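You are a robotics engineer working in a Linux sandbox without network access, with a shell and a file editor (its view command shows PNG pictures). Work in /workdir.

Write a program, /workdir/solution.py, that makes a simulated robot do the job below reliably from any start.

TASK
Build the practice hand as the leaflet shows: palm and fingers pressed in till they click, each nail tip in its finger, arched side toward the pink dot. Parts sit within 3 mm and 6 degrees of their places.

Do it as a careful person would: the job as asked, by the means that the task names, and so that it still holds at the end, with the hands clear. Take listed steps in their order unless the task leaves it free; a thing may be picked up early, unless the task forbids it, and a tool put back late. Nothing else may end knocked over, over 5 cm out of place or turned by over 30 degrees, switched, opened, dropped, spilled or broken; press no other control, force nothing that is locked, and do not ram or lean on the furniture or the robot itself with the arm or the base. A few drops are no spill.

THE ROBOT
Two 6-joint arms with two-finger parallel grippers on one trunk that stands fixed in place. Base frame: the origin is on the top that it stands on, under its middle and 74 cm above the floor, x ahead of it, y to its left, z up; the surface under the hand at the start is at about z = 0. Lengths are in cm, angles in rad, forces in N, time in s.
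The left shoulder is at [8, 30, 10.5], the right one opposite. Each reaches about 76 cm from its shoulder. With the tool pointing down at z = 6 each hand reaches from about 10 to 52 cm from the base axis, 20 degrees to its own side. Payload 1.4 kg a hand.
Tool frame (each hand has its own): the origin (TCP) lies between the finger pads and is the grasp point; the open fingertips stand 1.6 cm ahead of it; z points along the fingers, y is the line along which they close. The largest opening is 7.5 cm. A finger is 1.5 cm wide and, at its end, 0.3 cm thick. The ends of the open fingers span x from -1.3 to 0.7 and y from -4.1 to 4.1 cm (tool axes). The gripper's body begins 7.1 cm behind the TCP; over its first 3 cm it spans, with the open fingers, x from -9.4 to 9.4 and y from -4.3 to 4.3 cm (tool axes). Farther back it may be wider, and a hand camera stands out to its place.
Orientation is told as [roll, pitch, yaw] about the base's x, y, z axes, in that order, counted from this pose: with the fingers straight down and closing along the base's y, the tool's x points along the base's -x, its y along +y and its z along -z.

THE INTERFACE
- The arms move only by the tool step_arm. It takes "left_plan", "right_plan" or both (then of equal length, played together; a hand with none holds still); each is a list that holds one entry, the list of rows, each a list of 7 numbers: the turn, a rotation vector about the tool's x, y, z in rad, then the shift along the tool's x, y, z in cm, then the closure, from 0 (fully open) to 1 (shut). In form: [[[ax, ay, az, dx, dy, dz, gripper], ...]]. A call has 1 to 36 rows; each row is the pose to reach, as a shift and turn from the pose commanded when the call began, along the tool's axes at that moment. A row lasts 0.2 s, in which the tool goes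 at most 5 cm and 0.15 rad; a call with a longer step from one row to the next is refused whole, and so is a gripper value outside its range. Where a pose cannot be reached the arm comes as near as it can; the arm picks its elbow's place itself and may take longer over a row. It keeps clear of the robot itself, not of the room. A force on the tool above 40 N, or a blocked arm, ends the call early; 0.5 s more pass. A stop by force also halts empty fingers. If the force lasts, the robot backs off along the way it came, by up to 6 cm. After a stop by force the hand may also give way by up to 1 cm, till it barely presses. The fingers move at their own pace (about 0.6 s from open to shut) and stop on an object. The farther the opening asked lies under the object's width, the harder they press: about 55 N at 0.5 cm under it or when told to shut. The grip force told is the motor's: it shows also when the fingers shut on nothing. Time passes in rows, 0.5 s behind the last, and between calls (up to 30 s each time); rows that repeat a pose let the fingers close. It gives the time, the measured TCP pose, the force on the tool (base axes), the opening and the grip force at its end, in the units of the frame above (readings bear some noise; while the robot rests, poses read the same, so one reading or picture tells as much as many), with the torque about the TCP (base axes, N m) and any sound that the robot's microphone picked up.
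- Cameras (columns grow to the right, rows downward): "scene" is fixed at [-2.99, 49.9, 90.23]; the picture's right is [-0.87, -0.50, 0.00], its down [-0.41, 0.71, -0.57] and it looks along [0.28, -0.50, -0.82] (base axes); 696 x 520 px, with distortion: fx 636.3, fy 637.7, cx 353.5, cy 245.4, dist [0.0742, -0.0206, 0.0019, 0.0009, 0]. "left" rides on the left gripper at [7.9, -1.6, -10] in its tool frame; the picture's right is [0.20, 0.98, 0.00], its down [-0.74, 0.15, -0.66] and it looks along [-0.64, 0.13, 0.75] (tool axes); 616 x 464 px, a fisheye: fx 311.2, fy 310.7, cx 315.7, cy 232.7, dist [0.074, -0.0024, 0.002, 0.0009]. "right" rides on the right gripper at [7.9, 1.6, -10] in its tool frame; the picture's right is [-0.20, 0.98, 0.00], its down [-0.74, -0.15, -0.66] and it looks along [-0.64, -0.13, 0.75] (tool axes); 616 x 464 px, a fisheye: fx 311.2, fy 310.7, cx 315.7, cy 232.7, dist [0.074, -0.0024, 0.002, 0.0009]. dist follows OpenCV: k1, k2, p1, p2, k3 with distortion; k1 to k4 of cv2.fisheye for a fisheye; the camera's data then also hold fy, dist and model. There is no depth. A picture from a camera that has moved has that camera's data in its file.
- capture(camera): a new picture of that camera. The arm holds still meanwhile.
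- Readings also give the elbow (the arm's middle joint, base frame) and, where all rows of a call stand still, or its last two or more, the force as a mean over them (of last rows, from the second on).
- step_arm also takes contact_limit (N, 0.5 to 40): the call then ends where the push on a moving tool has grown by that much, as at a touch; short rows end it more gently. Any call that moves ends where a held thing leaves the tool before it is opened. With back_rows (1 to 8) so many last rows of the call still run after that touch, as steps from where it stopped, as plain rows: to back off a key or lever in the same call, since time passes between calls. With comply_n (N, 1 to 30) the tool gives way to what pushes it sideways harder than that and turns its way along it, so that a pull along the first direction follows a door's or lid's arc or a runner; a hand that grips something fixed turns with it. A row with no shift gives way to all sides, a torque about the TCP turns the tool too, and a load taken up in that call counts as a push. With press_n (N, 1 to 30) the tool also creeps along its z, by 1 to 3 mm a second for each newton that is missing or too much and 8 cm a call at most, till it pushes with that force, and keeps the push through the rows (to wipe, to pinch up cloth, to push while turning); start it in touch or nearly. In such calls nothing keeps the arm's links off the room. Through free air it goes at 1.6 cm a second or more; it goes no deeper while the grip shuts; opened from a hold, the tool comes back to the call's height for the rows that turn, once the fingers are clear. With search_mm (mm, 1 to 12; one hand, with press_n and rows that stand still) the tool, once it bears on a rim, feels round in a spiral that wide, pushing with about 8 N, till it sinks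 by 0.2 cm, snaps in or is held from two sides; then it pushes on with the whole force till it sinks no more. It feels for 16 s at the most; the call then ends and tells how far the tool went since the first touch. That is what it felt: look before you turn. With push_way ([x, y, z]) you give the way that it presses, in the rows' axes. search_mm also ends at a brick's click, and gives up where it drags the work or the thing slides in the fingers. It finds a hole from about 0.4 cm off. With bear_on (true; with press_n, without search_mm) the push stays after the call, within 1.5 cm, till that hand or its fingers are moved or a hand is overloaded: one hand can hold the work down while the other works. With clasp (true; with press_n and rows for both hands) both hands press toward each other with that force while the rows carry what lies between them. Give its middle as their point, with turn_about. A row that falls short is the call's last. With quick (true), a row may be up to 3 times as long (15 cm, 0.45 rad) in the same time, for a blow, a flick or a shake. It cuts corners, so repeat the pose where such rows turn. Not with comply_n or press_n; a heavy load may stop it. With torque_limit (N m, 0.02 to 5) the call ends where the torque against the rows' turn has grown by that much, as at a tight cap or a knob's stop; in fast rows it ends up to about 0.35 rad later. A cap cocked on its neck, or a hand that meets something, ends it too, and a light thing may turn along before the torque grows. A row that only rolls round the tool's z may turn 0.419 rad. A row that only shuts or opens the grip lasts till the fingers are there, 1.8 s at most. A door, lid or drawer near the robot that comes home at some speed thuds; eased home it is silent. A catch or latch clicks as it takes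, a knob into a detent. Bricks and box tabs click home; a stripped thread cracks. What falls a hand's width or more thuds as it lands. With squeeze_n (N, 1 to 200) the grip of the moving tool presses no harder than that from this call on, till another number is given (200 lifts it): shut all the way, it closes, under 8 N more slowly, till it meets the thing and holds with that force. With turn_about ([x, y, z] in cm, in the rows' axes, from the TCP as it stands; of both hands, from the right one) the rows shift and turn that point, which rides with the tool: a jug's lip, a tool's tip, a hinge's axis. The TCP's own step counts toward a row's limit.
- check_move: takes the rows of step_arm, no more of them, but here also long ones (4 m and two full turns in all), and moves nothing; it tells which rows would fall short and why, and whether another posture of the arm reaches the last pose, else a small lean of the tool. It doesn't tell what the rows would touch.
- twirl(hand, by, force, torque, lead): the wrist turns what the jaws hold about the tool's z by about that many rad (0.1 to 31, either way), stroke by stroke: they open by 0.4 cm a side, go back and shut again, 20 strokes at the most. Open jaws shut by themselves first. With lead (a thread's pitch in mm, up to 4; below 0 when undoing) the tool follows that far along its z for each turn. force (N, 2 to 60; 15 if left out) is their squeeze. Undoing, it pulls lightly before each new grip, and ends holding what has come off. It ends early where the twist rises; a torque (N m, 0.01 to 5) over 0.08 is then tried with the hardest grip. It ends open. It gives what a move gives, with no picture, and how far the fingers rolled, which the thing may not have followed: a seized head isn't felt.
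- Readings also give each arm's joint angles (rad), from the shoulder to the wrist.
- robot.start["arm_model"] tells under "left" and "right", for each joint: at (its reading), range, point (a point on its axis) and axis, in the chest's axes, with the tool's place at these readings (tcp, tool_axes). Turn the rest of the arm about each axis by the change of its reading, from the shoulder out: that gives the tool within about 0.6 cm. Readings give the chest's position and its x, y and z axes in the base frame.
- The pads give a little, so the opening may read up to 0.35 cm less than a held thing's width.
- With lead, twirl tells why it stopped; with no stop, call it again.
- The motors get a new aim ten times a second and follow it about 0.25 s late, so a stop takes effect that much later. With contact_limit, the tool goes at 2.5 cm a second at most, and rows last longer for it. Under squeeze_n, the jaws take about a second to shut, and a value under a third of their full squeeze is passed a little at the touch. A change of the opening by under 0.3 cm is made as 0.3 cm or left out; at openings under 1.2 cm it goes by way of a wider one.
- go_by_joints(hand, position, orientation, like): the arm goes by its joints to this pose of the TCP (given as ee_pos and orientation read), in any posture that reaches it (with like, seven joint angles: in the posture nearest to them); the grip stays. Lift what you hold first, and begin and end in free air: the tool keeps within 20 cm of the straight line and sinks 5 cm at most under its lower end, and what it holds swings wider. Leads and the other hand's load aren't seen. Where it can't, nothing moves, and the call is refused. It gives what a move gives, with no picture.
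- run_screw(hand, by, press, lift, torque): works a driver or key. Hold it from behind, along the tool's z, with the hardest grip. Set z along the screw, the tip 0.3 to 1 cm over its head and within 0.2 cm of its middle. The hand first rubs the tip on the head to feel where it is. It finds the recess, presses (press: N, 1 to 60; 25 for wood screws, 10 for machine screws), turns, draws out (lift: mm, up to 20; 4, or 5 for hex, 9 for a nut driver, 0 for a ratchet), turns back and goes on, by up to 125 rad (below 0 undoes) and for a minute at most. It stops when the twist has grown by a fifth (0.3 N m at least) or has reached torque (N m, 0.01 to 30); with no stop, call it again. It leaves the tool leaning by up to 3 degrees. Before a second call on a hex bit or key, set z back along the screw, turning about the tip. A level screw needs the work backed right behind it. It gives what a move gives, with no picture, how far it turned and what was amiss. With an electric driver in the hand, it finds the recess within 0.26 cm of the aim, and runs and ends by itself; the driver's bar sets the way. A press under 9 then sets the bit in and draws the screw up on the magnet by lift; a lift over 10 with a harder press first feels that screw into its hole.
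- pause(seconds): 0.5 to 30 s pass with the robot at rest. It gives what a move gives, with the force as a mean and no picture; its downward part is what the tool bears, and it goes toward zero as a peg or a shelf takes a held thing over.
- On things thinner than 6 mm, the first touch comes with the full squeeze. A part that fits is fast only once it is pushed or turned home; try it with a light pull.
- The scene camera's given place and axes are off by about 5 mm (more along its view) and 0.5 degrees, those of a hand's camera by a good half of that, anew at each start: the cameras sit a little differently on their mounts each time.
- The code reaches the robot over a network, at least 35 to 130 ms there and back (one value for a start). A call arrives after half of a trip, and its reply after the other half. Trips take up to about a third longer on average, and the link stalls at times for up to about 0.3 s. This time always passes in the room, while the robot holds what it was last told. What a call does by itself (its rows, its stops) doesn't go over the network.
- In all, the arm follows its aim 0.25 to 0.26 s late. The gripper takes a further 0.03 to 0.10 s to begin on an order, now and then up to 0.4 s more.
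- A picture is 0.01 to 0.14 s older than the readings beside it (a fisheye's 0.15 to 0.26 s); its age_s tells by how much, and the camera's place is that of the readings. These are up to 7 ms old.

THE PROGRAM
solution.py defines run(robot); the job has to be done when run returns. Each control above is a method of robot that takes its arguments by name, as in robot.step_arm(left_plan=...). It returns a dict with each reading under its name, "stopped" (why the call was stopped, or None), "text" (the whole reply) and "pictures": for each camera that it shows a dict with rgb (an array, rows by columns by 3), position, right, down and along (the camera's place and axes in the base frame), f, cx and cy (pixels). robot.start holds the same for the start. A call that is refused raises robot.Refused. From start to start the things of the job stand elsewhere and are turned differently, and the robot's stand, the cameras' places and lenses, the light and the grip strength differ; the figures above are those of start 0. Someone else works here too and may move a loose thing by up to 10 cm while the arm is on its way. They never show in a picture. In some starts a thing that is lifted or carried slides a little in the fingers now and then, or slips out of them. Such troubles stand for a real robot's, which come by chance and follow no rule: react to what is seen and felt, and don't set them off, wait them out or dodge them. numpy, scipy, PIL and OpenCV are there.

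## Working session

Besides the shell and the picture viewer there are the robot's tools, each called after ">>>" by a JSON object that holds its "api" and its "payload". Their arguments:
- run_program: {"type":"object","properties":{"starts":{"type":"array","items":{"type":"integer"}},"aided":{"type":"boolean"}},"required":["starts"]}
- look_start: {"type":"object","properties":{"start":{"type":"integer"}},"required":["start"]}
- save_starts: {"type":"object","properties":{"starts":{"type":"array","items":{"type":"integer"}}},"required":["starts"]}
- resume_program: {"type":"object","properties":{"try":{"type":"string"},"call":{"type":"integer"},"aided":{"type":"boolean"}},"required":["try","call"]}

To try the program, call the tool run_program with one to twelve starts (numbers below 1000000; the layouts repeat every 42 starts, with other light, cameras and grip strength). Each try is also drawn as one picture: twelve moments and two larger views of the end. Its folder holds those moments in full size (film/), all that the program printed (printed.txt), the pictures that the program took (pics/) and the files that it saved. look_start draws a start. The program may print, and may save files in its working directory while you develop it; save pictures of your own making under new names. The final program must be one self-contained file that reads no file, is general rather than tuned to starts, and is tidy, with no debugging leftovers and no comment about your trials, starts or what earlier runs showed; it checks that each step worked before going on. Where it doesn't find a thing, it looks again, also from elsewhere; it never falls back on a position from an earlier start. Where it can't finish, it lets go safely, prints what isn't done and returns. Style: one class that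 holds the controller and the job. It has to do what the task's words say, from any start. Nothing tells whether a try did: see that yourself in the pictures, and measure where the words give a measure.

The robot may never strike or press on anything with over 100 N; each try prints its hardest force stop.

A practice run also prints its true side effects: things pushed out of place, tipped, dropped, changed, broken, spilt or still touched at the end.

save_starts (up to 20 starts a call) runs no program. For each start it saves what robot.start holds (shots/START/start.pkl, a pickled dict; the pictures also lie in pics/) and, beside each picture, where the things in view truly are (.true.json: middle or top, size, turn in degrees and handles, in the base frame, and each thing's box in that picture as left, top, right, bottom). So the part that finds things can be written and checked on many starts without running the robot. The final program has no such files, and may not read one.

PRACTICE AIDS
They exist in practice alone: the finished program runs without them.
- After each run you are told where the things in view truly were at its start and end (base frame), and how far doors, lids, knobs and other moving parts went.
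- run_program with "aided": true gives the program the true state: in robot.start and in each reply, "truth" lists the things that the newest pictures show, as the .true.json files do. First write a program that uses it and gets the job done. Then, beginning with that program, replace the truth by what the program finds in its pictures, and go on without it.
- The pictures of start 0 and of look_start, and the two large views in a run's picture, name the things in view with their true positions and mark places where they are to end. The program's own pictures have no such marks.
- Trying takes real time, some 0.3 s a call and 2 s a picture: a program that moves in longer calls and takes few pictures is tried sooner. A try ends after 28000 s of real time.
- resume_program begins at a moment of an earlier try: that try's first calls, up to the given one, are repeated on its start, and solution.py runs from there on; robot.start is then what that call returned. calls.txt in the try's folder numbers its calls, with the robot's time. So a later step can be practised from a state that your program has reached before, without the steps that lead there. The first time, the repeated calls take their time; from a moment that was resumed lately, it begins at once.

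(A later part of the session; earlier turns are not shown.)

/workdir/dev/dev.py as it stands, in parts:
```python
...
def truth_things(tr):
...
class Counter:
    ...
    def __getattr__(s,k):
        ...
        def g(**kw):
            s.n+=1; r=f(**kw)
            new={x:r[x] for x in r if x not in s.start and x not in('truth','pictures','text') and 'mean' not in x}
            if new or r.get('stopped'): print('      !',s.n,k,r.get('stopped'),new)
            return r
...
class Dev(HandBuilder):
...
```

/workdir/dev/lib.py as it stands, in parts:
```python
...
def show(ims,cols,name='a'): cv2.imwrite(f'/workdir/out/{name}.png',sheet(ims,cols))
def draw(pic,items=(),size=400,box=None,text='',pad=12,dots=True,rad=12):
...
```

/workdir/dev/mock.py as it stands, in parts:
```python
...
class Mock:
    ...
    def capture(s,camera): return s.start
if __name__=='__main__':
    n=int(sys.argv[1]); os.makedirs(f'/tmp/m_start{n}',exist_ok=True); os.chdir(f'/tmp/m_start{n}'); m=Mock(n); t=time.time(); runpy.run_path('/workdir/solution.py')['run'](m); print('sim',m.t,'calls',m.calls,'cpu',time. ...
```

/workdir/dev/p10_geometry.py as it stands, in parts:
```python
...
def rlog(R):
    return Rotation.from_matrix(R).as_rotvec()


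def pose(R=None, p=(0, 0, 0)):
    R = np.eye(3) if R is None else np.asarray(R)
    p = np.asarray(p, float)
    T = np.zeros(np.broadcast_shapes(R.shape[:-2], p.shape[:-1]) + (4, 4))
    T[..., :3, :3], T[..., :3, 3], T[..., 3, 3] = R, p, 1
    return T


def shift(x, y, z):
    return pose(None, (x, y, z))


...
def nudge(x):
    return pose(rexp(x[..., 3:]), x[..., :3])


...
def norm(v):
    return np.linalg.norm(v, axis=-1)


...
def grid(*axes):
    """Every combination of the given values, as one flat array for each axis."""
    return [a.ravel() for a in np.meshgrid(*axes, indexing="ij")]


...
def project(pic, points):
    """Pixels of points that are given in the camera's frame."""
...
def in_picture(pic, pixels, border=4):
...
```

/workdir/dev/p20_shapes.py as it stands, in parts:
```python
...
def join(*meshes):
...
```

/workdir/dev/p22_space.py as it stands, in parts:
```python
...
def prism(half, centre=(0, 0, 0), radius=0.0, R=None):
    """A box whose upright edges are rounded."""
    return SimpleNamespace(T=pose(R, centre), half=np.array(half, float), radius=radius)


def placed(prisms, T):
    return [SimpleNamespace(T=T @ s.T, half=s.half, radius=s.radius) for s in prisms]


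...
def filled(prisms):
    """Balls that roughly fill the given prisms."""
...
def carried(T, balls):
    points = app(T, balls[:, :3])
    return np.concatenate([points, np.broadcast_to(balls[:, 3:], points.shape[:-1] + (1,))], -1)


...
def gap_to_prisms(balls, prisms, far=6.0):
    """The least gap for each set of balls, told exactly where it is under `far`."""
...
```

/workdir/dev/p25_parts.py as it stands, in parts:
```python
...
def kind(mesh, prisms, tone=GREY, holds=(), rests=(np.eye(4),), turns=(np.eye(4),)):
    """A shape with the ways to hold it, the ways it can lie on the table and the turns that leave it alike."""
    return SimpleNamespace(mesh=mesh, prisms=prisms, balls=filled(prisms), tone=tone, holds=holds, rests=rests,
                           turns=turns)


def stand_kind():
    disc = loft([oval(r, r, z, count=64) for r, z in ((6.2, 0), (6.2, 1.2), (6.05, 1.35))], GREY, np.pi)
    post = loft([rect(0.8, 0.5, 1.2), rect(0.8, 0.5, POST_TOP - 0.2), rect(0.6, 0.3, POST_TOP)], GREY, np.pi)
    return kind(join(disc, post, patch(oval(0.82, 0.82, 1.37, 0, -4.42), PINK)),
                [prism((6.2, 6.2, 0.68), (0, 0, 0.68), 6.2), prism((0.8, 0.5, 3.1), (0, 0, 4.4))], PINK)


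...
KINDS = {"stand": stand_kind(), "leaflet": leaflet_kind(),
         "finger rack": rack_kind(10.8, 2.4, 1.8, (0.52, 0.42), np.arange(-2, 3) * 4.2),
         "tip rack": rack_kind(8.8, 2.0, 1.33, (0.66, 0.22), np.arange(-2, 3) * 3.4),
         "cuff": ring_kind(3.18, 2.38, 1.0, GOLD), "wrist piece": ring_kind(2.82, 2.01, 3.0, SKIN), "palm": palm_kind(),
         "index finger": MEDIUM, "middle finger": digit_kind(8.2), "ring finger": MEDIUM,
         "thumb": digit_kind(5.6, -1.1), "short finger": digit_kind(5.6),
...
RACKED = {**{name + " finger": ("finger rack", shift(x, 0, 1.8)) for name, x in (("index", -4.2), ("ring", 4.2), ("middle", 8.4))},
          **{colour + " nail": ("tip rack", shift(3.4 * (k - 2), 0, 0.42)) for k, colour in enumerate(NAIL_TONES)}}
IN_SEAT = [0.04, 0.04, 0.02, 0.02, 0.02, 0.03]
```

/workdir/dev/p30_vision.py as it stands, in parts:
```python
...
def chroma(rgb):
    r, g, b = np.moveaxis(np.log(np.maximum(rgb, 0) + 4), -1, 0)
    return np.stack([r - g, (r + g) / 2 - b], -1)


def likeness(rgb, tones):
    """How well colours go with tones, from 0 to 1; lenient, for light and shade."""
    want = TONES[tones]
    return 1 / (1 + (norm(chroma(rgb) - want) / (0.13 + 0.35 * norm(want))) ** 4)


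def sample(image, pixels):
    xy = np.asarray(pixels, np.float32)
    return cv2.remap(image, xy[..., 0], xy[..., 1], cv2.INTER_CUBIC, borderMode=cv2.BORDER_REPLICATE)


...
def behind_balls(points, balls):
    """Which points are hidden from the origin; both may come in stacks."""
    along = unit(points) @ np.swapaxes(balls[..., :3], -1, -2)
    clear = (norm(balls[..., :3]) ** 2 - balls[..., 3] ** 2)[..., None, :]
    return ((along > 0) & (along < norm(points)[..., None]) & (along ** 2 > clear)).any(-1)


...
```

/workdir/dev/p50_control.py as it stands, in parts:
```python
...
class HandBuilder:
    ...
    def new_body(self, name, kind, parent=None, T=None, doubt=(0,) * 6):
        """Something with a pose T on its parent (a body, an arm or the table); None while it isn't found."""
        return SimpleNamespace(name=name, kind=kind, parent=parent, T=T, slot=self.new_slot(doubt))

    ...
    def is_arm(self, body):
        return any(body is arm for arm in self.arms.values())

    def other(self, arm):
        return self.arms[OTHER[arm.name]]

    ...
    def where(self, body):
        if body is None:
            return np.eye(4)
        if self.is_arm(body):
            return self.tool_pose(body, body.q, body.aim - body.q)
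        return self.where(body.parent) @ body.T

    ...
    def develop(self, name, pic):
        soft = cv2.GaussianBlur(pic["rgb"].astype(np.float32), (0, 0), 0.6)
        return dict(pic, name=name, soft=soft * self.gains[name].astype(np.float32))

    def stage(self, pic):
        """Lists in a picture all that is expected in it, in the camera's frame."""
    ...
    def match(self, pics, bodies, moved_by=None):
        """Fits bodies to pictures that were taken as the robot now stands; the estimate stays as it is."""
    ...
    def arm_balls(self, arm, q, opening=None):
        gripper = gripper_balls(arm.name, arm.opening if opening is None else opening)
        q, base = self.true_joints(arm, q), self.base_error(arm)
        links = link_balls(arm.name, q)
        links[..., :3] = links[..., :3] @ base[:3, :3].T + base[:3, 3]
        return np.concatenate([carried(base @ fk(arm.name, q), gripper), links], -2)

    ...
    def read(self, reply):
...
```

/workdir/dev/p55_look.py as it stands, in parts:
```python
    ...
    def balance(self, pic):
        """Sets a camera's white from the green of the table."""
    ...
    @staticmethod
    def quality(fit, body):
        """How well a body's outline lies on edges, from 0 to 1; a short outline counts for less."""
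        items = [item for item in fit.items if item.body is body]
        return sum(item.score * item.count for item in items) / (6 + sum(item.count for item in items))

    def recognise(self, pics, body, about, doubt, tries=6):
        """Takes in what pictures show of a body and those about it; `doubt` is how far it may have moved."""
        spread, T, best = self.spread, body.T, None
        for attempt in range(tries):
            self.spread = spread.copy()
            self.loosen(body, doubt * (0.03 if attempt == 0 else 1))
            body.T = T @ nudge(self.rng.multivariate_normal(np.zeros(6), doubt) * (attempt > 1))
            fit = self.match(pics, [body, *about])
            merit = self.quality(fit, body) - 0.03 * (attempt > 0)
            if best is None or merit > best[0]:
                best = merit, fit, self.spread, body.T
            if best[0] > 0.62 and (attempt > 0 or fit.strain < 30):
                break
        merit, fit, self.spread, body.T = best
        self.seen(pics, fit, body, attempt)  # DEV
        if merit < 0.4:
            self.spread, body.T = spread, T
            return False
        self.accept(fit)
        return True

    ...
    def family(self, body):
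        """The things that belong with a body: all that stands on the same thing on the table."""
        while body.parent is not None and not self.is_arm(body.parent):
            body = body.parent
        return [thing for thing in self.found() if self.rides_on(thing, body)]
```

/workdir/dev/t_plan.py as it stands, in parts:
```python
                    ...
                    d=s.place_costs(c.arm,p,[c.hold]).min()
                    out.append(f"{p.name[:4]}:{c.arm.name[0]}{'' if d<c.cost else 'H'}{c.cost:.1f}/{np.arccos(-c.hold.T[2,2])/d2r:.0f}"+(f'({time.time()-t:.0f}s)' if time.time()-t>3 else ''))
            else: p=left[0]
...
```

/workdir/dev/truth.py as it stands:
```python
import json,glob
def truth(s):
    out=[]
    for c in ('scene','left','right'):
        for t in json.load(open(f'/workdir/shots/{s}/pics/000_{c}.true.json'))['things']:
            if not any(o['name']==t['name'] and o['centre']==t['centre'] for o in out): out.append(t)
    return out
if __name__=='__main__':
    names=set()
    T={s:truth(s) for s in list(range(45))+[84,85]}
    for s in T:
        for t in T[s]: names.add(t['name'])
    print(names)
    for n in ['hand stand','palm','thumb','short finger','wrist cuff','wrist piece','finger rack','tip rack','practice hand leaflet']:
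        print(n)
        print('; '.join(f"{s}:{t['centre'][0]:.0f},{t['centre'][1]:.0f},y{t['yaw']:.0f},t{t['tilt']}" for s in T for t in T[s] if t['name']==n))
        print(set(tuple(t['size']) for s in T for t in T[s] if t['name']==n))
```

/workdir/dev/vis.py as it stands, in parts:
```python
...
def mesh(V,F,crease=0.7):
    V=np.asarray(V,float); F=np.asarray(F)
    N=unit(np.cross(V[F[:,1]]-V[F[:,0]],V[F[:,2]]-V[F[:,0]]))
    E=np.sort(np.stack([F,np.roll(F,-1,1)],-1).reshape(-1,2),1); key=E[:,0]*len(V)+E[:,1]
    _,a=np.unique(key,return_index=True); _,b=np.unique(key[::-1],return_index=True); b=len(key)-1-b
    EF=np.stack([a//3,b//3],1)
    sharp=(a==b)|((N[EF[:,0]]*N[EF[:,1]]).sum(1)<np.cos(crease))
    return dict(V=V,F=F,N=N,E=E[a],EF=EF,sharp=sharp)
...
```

>>> {"api": "run_program", "payload": {"starts": [27], "aided": true}}

```text
start 27: the program crashed; ended at 94 s after 47 calls; force stops 0; side effects: none; picture: runs/015_start27/film.png
truly, at the start (base frame, cm): wrist cuff middle [37.2, 24.9, 0.5], turned 23.0 degrees; wrist piece middle [17.1, 27.8, 1.5], turned 66.0 degrees; yellow nail tip middle [23.0, -8.4, 2.2], turned -83.0 degrees; purple nail tip middle [24.7, -21.9, 2.2], turned -83.0 degrees; teal nail tip middle [23.5, -11.8, 2.2], turned -83.0 degrees; blue nail tip middle [24.3, -18.5, 2.2], turned -83.0 degrees; red nail tip middle [23.9, -15.2, 2.2], turned -83.0 degrees; palm middle [15.6, 10.0, 1.7], turned -34.0 degrees; long finger middle [39.2, -25.8, 5.3], turned -94.0 degrees; medium finger middle [40.0, -13.2, 4.8], turned -94.0 degrees; medium finger middle [39.4, -21.6, 4.8], turned -94.0 degrees; short finger middle [30.9, -17.5, 0.9], turned -147.0 degrees; thumb middle [35.0, -2.9, 0.9],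 turned -103.0 degrees; finger rack middle [39.7, -17.4, 0.9], turned -94.0 degrees; practice hand leaflet middle [62.6, -23.4, 13.3], turned -85.0 degrees; hand stand middle [31.0, 10.0, 3.8], turned -90.0 degrees
truly, at the end (base frame, cm): wrist cuff middle [33.3, 30.5, 0.5], turned 23.0 degrees; wrist piece middle [17.1, 27.8, 1.5], turned 66.0 degrees; yellow nail tip middle [23.0, -8.4, 2.2], turned -83.0 degrees; purple nail tip middle [24.7, -21.9, 2.2], turned -83.0 degrees; teal nail tip middle [23.5, -11.8, 2.2], turned -83.0 degrees; blue nail tip middle [24.3, -18.5, 2.2], turned -83.0 degrees; red nail tip middle [23.9, -15.2, 2.2], turned -83.0 degrees; palm middle [15.6, 10.0, 1.7], turned -34.0 degrees; long finger middle [39.2, -25.8, 5.3], turned -94.0 degrees; medium finger middle [40.0, -13.2, 4.8], turned -94.0 degrees; medium finger middle [39.4, -21.6, 4.8], turned -94.0 degrees; short finger middle [30.9, -17.5, 0.9], turned -147.0 degrees; thumb middle [35.0, -2.9, 0.9], turned -103.0 degrees; hand stand middle [31.0, 10.0, 3.8], turned -90.0 degrees; tip rack middle [23.9, -15.2, 0.7], turned -83.0 degrees; finger rack middle [39.7, -17.4, 0.9], turned -94.0 degrees
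taken': ''}
      ! 14 step_arm None {"left joints allow a turn about the tool's z of": [2.793, -1.396]}
      ! 16 capture None {'taken': ''}
      ! 17 step_arm None {"left joints allow a turn about the tool's z of": [3.665, -0.524]}
      ! 19 capture None {'taken': ''}
      ! 20 step_arm None {"left joints allow a turn about the tool's z of": [0.524, -3.84]}
      ! 22 capture None {'taken': ''}
      ! 23 step_arm None {"left joints allow a turn about the tool's z of": [4.014, -0.175]}
      ! 24 step_arm None {"left joints allow a turn about the tool's z of": [4.014, -0.175]}
      ! 26 capture None {'taken': ''}
      ! 27 step_arm None {"left joints allow a turn about the tool's z of": [2.094, -2.094]}
      ! 28 step_arm None {"right joints allow a turn about the tool's z of": [0.873, -3.142]}
      ! 30 capture None {'taken': ''}
      ! 31 step_arm None {"right joints allow a turn about the tool's z of": [0.175, -3.84]}
      ! 33 capture None {'taken': ''}
      ! 34 step_arm None {"right joints allow a turn about the tool's z of": [2.618, -1.571]}
      ! 36 capture None {'taken': ''}
      ! 37 step_arm None {"right joints allow a turn about the tool's z of": [1.047, -2.967]}
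      ! 39 capture None {'taken': ''}
      ! 40 step_arm None {"right joints allow a turn about the tool's z of": [2.793, -1.396]}
      ! 42 capture None {'taken': ''}
      ! 43 step_arm None {"right joints allow a turn about the tool's z of": [2.094, -2.094]}
== checkpoint begin: call 43 t=88
      ! 44 step_arm None {"left joints allow a turn about the tool's z of": [2.094, -2.094]}
      ! 45 step_arm None {"left joints allow a turn about the tool's z of": [2.793, -1.571]}
      ! 47 capture None {'taken': ''}
      look 1 cuff q0.08 try5 strain 0 l:cuff9/200
Traceback (most recent call last):
  File "solution.py", line 6, in run
    s.mount(s.things[n]); s.checkpoint(n)
    ~~~~~~~^^^^^^^^^^^^^
  File "all", line 1527, in mount
    self.pick(choice.arm, part, choice.hold)
    ~~~~~~~~~^^^^^^^^^^^^^^^^^^^^^^^^^^^^^^^
  File "all", line 1418, in pick
    self.close_in(arm, part, hold)
    ~~~~~~~~~~~~~^^^^^^^^^^^^^^^^^
  File "all", line 1389, in close_in
    raise Trouble(f"the {part.name} isn't where it was")
lib.Trouble: the cuff isn't where it was
```

```bash
cd /workdir/dev; cat > p35_search.py <<'E'


# ---------------------------------------------------------------- searching pictures
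# A picture is laid flat on the table, and the shadow that a shape would cast from the camera is slid over it.

CELL = 1 / 3
TABLE_X, TABLE_Y = np.arange(-4, 76, CELL), np.arange(-51, 58, CELL)


def greenness(rgb):
    red, yellow = np.moveaxis(chroma(rgb), -1, 0)
    return np.clip((-red - 0.035) / 0.05, 0, 1) * (abs(yellow) < 0.25)


def evidence(rgb, tone):
    """Up to 1 where colours speak for a thing of a tone, and -1 where they show the bare table."""
    green = greenness(rgb)
    if tone == GREY:
        return np.clip((90 - rgb.mean(-1)) / 20, 0, 1) * (norm(chroma(rgb)) < 0.25) * (1 - green) - green
    nearest = norm(chroma(rgb)[..., None, :] - TONES).argmin(-1) == tone
    like = likeness(rgb, tone) * (0.6 + 0.4 * nearest)
    return like - green * (1 - like)


def cloud(mesh, tone):
    """Points all over the faces of a mesh that have a tone."""
    rng, faces = np.random.default_rng(0), mesh.corners[mesh.faces[np.unique(mesh.sides[mesh.tones == tone])]]
    areas = norm(np.cross(faces[:, 1] - faces[:, 0], faces[:, 2] - faces[:, 0])) / 2
    k = rng.choice(len(faces), int(22 * areas.sum()), p=areas / areas.sum())
    return np.einsum("ni,nij->nj", rng.dirichlet([1, 1, 1], len(k)), faces[k])


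def shadow_score(signs, points, eye, seed, reach):
    """Slides the shadow of points, set about a cell, over a map of evidence: the best score and cell."""
    points = points + [TABLE_X[seed[0]], TABLE_Y[seed[1]], 0]
    flat = eye[:2] + (points[:, :2] - eye[:2]) * eye[2] / np.maximum(eye[2] - points[:, 2:], 3)
    cells = np.rint((flat - [TABLE_X[0], TABLE_Y[0]]) / CELL).astype(int)
    low, size = cells.min(0) - 4, np.ptp(cells, axis=0) + 9
    shadow = np.zeros(size, np.float32)
    shadow[tuple((cells - low).T)] = 1
    shadow = cv2.morphologyEx(shadow, cv2.MORPH_CLOSE, np.ones((3, 3)))
    band = cv2.dilate(shadow, np.ones((7, 7))) - cv2.dilate(shadow, np.ones((3, 3)))
    shadow = cv2.blur(shadow, (3, 3)) * shadow
    window = cv2.warpAffine(signs, np.c_[np.eye(2), reach - low[::-1]], (size[::-1] + 2 * reach).tolist())
    scores = (cv2.matchTemplate(window, shadow, cv2.TM_CCORR) / shadow.sum()
              - 0.7 * cv2.matchTemplate(np.maximum(window, 0), band, cv2.TM_CCORR) / band.sum())
    return scores.max(), seed + np.unravel_index(scores.argmax(), scores.shape) - reach


def candidates(signs, kind, eye):
    """Scores and poses at which a thing may lie, by a map of evidence."""
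    points = cloud(kind.mesh, kind.tone)
    middle, size = points.mean(0), np.ptp(points, axis=0).max()
    mass = cv2.GaussianBlur(np.maximum(signs, 0), (0, 0), size / 5 / CELL)
    least, yaws, found = 0.15 * len(points) / 22 / size ** 2, np.radians(range(0, 360, 10)), []
    for _ in range(7):
        seed = np.array(np.unravel_index(mass.argmax(), mass.shape))
        if mass.max() < least:
            break
        cv2.circle(mass, seed[::-1].tolist(), int(0.6 * size / CELL), 0, -1)
        for rest in kind.rests:
            poses = pose(rz(yaws)) @ shift(*-app(rest, middle)[:2], 0) @ rest
            tried = [shadow_score(signs, app(T, points), eye, seed, int((2 + 0.3 * size) / CELL)) for T in poses]
            scores = np.array([score for score, _ in tried])
            peaks = np.flatnonzero(scores >= np.max([np.roll(scores, k) for k in range(-4, 5)], 0))
            found += [(scores[k], shift(*(tried[k][1] * CELL + [TABLE_X[0], TABLE_Y[0]]), 0) @ poses[k]) for k in peaks]
            if scores.max() < 0.2:
                break
    best = max([score for score, _ in found], default=0)
    return sorted([find for find in found if find[0] > max(0.35, best - 0.2)], key=lambda find: -find[0])[:32]
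E
cat > p57_find.py <<'E'

    # ------------------------------------------------------------ finding

    def hidden(self, pic, points):
        """Pixels of points, and which of them are out of sight."""
        into = inv(self.where(self.cameras[pic["name"]]))
        balls = [self.arm_balls(arm, arm.q)[:JAW_BALLS if arm.name == pic["name"] else None] for arm in self.arms.values()]
        balls += [carried(self.where(thing), thing.kind.balls) for thing in self.found()] + [filled(FIXTURES[:4])]
        balls = carried(into, np.vstack(balls) + [0, 0, 0, 0.35]).astype(np.float32)
        local = app(into, points).astype(np.float32)
        pixels = project(pic, local)
        hidden = ~in_picture(pic, pixels) | (local[:, 2] < 1)
        for k in np.array_split(np.flatnonzero(~hidden), 20):
            hidden[k] = behind_balls(local[k], balls)
        return pixels, hidden

    def search(self, pic, things, near=None):
        """Looks for things on the table in a picture, all over it or within 14 cm of a point."""
        camera = self.cameras[pic["name"]]
        eye, shape = self.where(camera)[:3, 3], (len(TABLE_X), len(TABLE_Y))
        for thing in things:
            thing.T = None
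        points = np.stack(grid(TABLE_X, TABLE_Y, [0.0]), -1)
        pixels, hidden = self.hidden(pic, points)
        hidden |= norm(points - eye) > 3 * eye[2]
        if near is not None:
            hidden |= norm(points - near) > 14
        colours, finds = sample(pic["soft"], pixels.reshape(*shape, 2)), []
        for thing in things:
            signs = (evidence(colours, thing.kind.tone) * ~hidden.reshape(shape)).astype(np.float32)
            for score, T in candidates(signs, thing.kind, eye):
                self.lay(thing, T, 0.3, 0.1, 0.3 if hasattr(thing.kind, "slot") else 0.01)
                shown = self.family(thing)
                fit = self.match([pic], shown)
                quality = np.mean([self.quality(fit, thing), self.quality(fit, *shown)])
                finds.append((score + 2 * quality, quality, thing, T @ nudge(fit.change[thing.slot])))
            thing.T = None
        for merit, quality, thing, T in sorted(finds, key=lambda find: -find[0]):
            taken = [s for other in self.found() for s in placed(other.kind.prisms, self.where(other))]
            if thing.T is None and quality > 0.33 and gap_to_prisms(carried(T, thing.kind.balls), taken) > -0.4:
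                self.lay(thing, T, 0.012 * norm(T[:3, 3] - eye), 0.06, 0.1 if hasattr(thing.kind, "slot") else 0.01)
                thing.merit = merit, quality  # DEV

    def find_leaflet(self, pic):
        """The leaflet is a printed sheet that leans back from an edge with bare table before it."""
        leaflet, light = self.things["leaflet"], np.log(pic["soft"].mean(-1) + 15)
        printed = cv2.blur((abs(cv2.GaussianBlur(light, (0, 0), 2.5) - light) > 0.1).astype(np.float32), (21, 21))
        green = greenness(pic["soft"])
        signs = np.dstack([(1 - green) * np.clip(12 * printed - 0.3, -0.3, 1) - green, green]).astype(np.float32)
        x, up = grid(np.linspace(-20, 20, 7), [1, 4, 10, 17, 24])
        sheet = np.c_[x, np.outer(up, [np.sin(0.47), np.cos(0.47)])]
        border = np.vstack([np.c_[np.linspace(-21, 21, 12), np.full(12, -1.2), np.zeros(12)],
                            [[x, y, 2 * y] for x in (-22.5, 22.5) for y in (0, 2, 4)]])
        into, best = inv(self.where(self.cameras[pic["name"]])), np.array([54, 0, -np.pi / 2])
        for spans, count in (([21, 45, 0.9], 25), ([3, 5, 0.12], 11)):
            places = best + np.stack(grid(*[np.linspace(-span, span, count) for span in spans]), -1)
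            poses = pose(rz(places[:, 2]), places * [1, 1, 0])
            scores = 0
            for layer, points in enumerate((sheet, border)):
                pixels = project(pic, app(into @ poses, points))
                scores = scores + (sample(signs, pixels)[..., layer] * in_picture(pic, pixels)).mean(1)
            best = places[scores.argmax()]
        leaflet.merit = scores.max(), 0  # DEV
        if scores.max() > 1.0:
            self.lay(leaflet, poses[scores.argmax()], 1.0, 0.04)
E
python - <<'E'
s=open('/workdir/dev/p55_look.py').read()
s=s.replace('''def quality(fit, body):
        """How well a body's outline lies on edges, from 0 to 1; a short outline counts for less."""
        items = [item for item in fit.items if item.body is body]''','''def quality(fit, *bodies):
        """How well the outlines of bodies lie on edges, from 0 to 1; a short outline counts for less."""
        items = [item for item in fit.items if any(item.body is body for body in bodies)]''')
open('/workdir/dev/p55_look.py','w').write(s)
s=open('/workdir/dev/p25_parts.py').read()
s=s.replace("prism((0.8, 0.5, 3.1), (0, 0, 4.4))], PINK)","prism((0.8, 0.5, 3.1), (0, 0, 4.4))])")
open('/workdir/dev/p25_parts.py','w').write(s)
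s=open('/workdir/dev/dev.py').read()
s=s.replace("""not in('truth','pictures','text') and 'mean' not in x}""","""not in('truth','pictures','text','taken') and 'mean' not in x and 'joints allow' not in x}""")
open('/workdir/dev/dev.py','w').write(s)
E
cat > t_find.py <<'E'
from dev import *
from mock import Mock
LOOSE=['stand','finger rack','tip rack','palm','wrist piece','cuff','thumb','short finger']
def err(n,T,W):
    if n not in W: return '?'
    c=KINDS[n].mesh.corners.mean(0); d=norm(app(T,c)-app(W[n],c)); a=min(norm(rlog((inv(W[n])@T@M)[:3,:3])) for M in KINDS[n].turns)/d2r
    return '' if d<2.2 and a<12 else f'!{d:.0f},{a:.0f}'
if __name__=='__main__':
  for n in map(int,sys.argv[1:]):
    m=Mock(n); s=Dev(m); W=truth_things(truth(n)); t=time.time()
    for k,v in KINDS.items(): s.things[k]=s.new_body(k,v)
    for k,(rack,T) in RACKED.items(): s.put(s.things[k],s.things[rack],T,IN_SEAT)
    s.balance(s.develop('scene',m.start['pictures']['scene'])); pic=s.develop('scene',m.start['pictures']['scene'])
    s.find_leaflet(pic); s.search(pic,[s.things[k] for k in LOOSE[:3]]); s.search(pic,[s.things[k] for k in LOOSE[3:]])
    print(n,' '.join(f"{k[:4]}:"+(f"{s.things[k].merit[0]:.1f}/{s.things[k].merit[1]*100:.0f}{err(k,s.things[k].T,W)}" if s.things[k].T is not None else '-') for k in ['leaflet']+LOOSE),f'{time.time()-t:.0f}s')
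    items=[i for i in s.stage(pic) if not s.is_arm(i.body)]; cv2.imwrite(f'/workdir/out/f{n}.jpg',draw(pic,items,696,[0,0,696,520],str(n),rad=8))
E
export OMP_NUM_THREADS=1 OPENBLAS_NUM_THREADS=1; (python t_find.py $(seq 0 11) >/tmp/o1 2>&1 & python t_find.py $(seq 12 23) > /tmp/o2 2>&1; wait); cat /tmp/o1 /tmp/o2
```

```text
0 leaf:1.7/0 stan:- fing:2.4/79 tip :2.2/72 palm:- wris:2.0/71 cuff:2.3/77 thum:2.3/69 shor:1.8/42!8,128 7s
1 leaf:1.9/0? stan:2.1/68!1,22 fing:2.4/78 tip :2.1/70 palm:2.4/72 wris:2.4/76 cuff:- thum:- shor:- 8s
2 leaf:1.6/0!5,18 stan:- fing:- tip :2.3/79 palm:2.0/75 wris:2.5/81 cuff:- thum:- shor:1.5/37!36,55 8s
3 leaf:1.8/0 stan:2.4/79? fing:2.3/79 tip :2.0/68 palm:1.9/70 wris:2.4/75 cuff:2.4/78 thum:2.3/73 shor:2.4/75 8s
4 leaf:1.5/0!5,24 stan:2.2/74? fing:2.3/76 tip :2.4/78 palm:2.3/80 wris:2.4/76 cuff:- thum:2.3/74 shor:2.4/75!2,38 8s
5 leaf:1.8/0? stan:2.1/72!3,118 fing:2.4/79!3,0 tip :2.3/73!3,0 palm:2.6/79 wris:- cuff:2.4/78 thum:1.7/45!63,118 shor:2.0/59!66,125 8s
6 leaf:1.8/0 stan:2.4/80? fing:2.4/81 tip :2.3/78 palm:- wris:2.1/73 cuff:2.3/78 thum:2.2/69 shor:2.3/72!0,19 7s
7 leaf:1.4/0!10,45 stan:1.9/73!3,42 fing:- tip :1.9/61 palm:2.4/72 wris:2.0/63!84,92 cuff:- thum:1.8/57!44,166 shor:2.0/60!32,132 9s
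8 leaf:1.6/0!9,9 stan:2.1/75? fing:- tip :2.3/76 palm:- wris:2.5/79 cuff:2.3/75 thum:1.9/54 shor:2.4/74 6s
9 leaf:1.7/0 stan:2.1/72? fing:2.4/80 tip :2.3/79 palm:- wris:2.5/79 cuff:2.3/74 thum:2.4/74 shor:1.7/43!49,166 6s
10 leaf:1.7/0? stan:1.7/69!0,21 fing:2.3/77 tip :2.3/75 palm:- wris:2.4/78 cuff:- thum:- shor:2.3/73!1,25 6s
11 leaf:1.7/0!3,4 stan:- fing:2.4/80 tip :2.3/82 palm:- wris:2.5/80 cuff:- thum:1.6/43!36,162 shor:2.4/78 8s
12 leaf:1.7/0!9,14 stan:- fing:- tip :2.2/73 palm:2.1/71 wris:2.4/75 cuff:2.0/72 thum:- shor:2.3/69!26,173 8s
13 leaf:2.0/0? stan:2.4/81 fing:2.4/78 tip :2.3/75 palm:2.2/73 wris:- cuff:- thum:2.4/74 shor:2.3/72!1,19 8s
14 leaf:1.6/0 stan:2.3/77!1,139 fing:2.5/81 tip :2.3/78 palm:2.4/75 wris:2.2/76 cuff:- thum:- shor:2.3/74!1,170 9s
15 leaf:1.6/0 stan:- fing:2.4/80 tip :2.3/80 palm:2.5/79 wris:2.3/78 cuff:2.3/77 thum:- shor:1.4/34!45,164 10s
16 leaf:1.5/0? stan:2.1/74!0,50 fing:2.2/79 tip :2.2/76 palm:2.4/73 wris:2.4/78 cuff:2.3/76 thum:1.7/51!53,86 shor:- 8s
17 leaf:1.6/0 stan:2.2/70!1,152 fing:2.0/74 tip :2.4/79 palm:2.5/79 wris:2.4/76 cuff:2.3/79 thum:- shor:- 6s
18 leaf:1.8/0!3,1 stan:2.2/78? fing:2.4/80 tip :2.3/80 palm:- wris:2.5/79 cuff:2.4/80 thum:2.3/73 shor:2.4/78!1,18 8s
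19 leaf:1.7/0 stan:1.8/71? fing:2.3/79 tip :2.3/78 palm:- wris:2.5/79 cuff:2.4/78 thum:2.4/72 shor:2.2/68!0,39 8s
20 leaf:1.8/0!4,3 stan:1.9/74? fing:2.4/78!5,1 tip :2.1/76!5,1 palm:- wris:1.9/55!33,111 cuff:2.1/72!4,14 thum:1.8/48!58,180 shor:1.9/60!34,135 7s
21 leaf:1.7/0!3,0 stan:1.8/68!2,106 fing:2.2/73 tip :2.3/75 palm:- wris:- cuff:2.3/77 thum:- shor:2.3/71!2,56 5s
22 leaf:1.7/0 stan:2.3/78 fing:- tip :2.2/74 palm:2.5/79 wris:2.4/78 cuff:2.3/77 thum:- shor:1.8/56!7,71 7s
23 leaf:1.9/0 stan:2.1/72!1,21 fing:2.5/82 tip :2.4/81 palm:2.3/75 wris:2.5/80 cuff:2.3/77 thum:- shor:- 9s
```

```bash
cd /workdir/dev; python -c "
from lib import *
show([cv2.imread(f'/workdir/out/f{n}.jpg') for n in (2,5,7,20)],2)"
```

```text
(no output)
```

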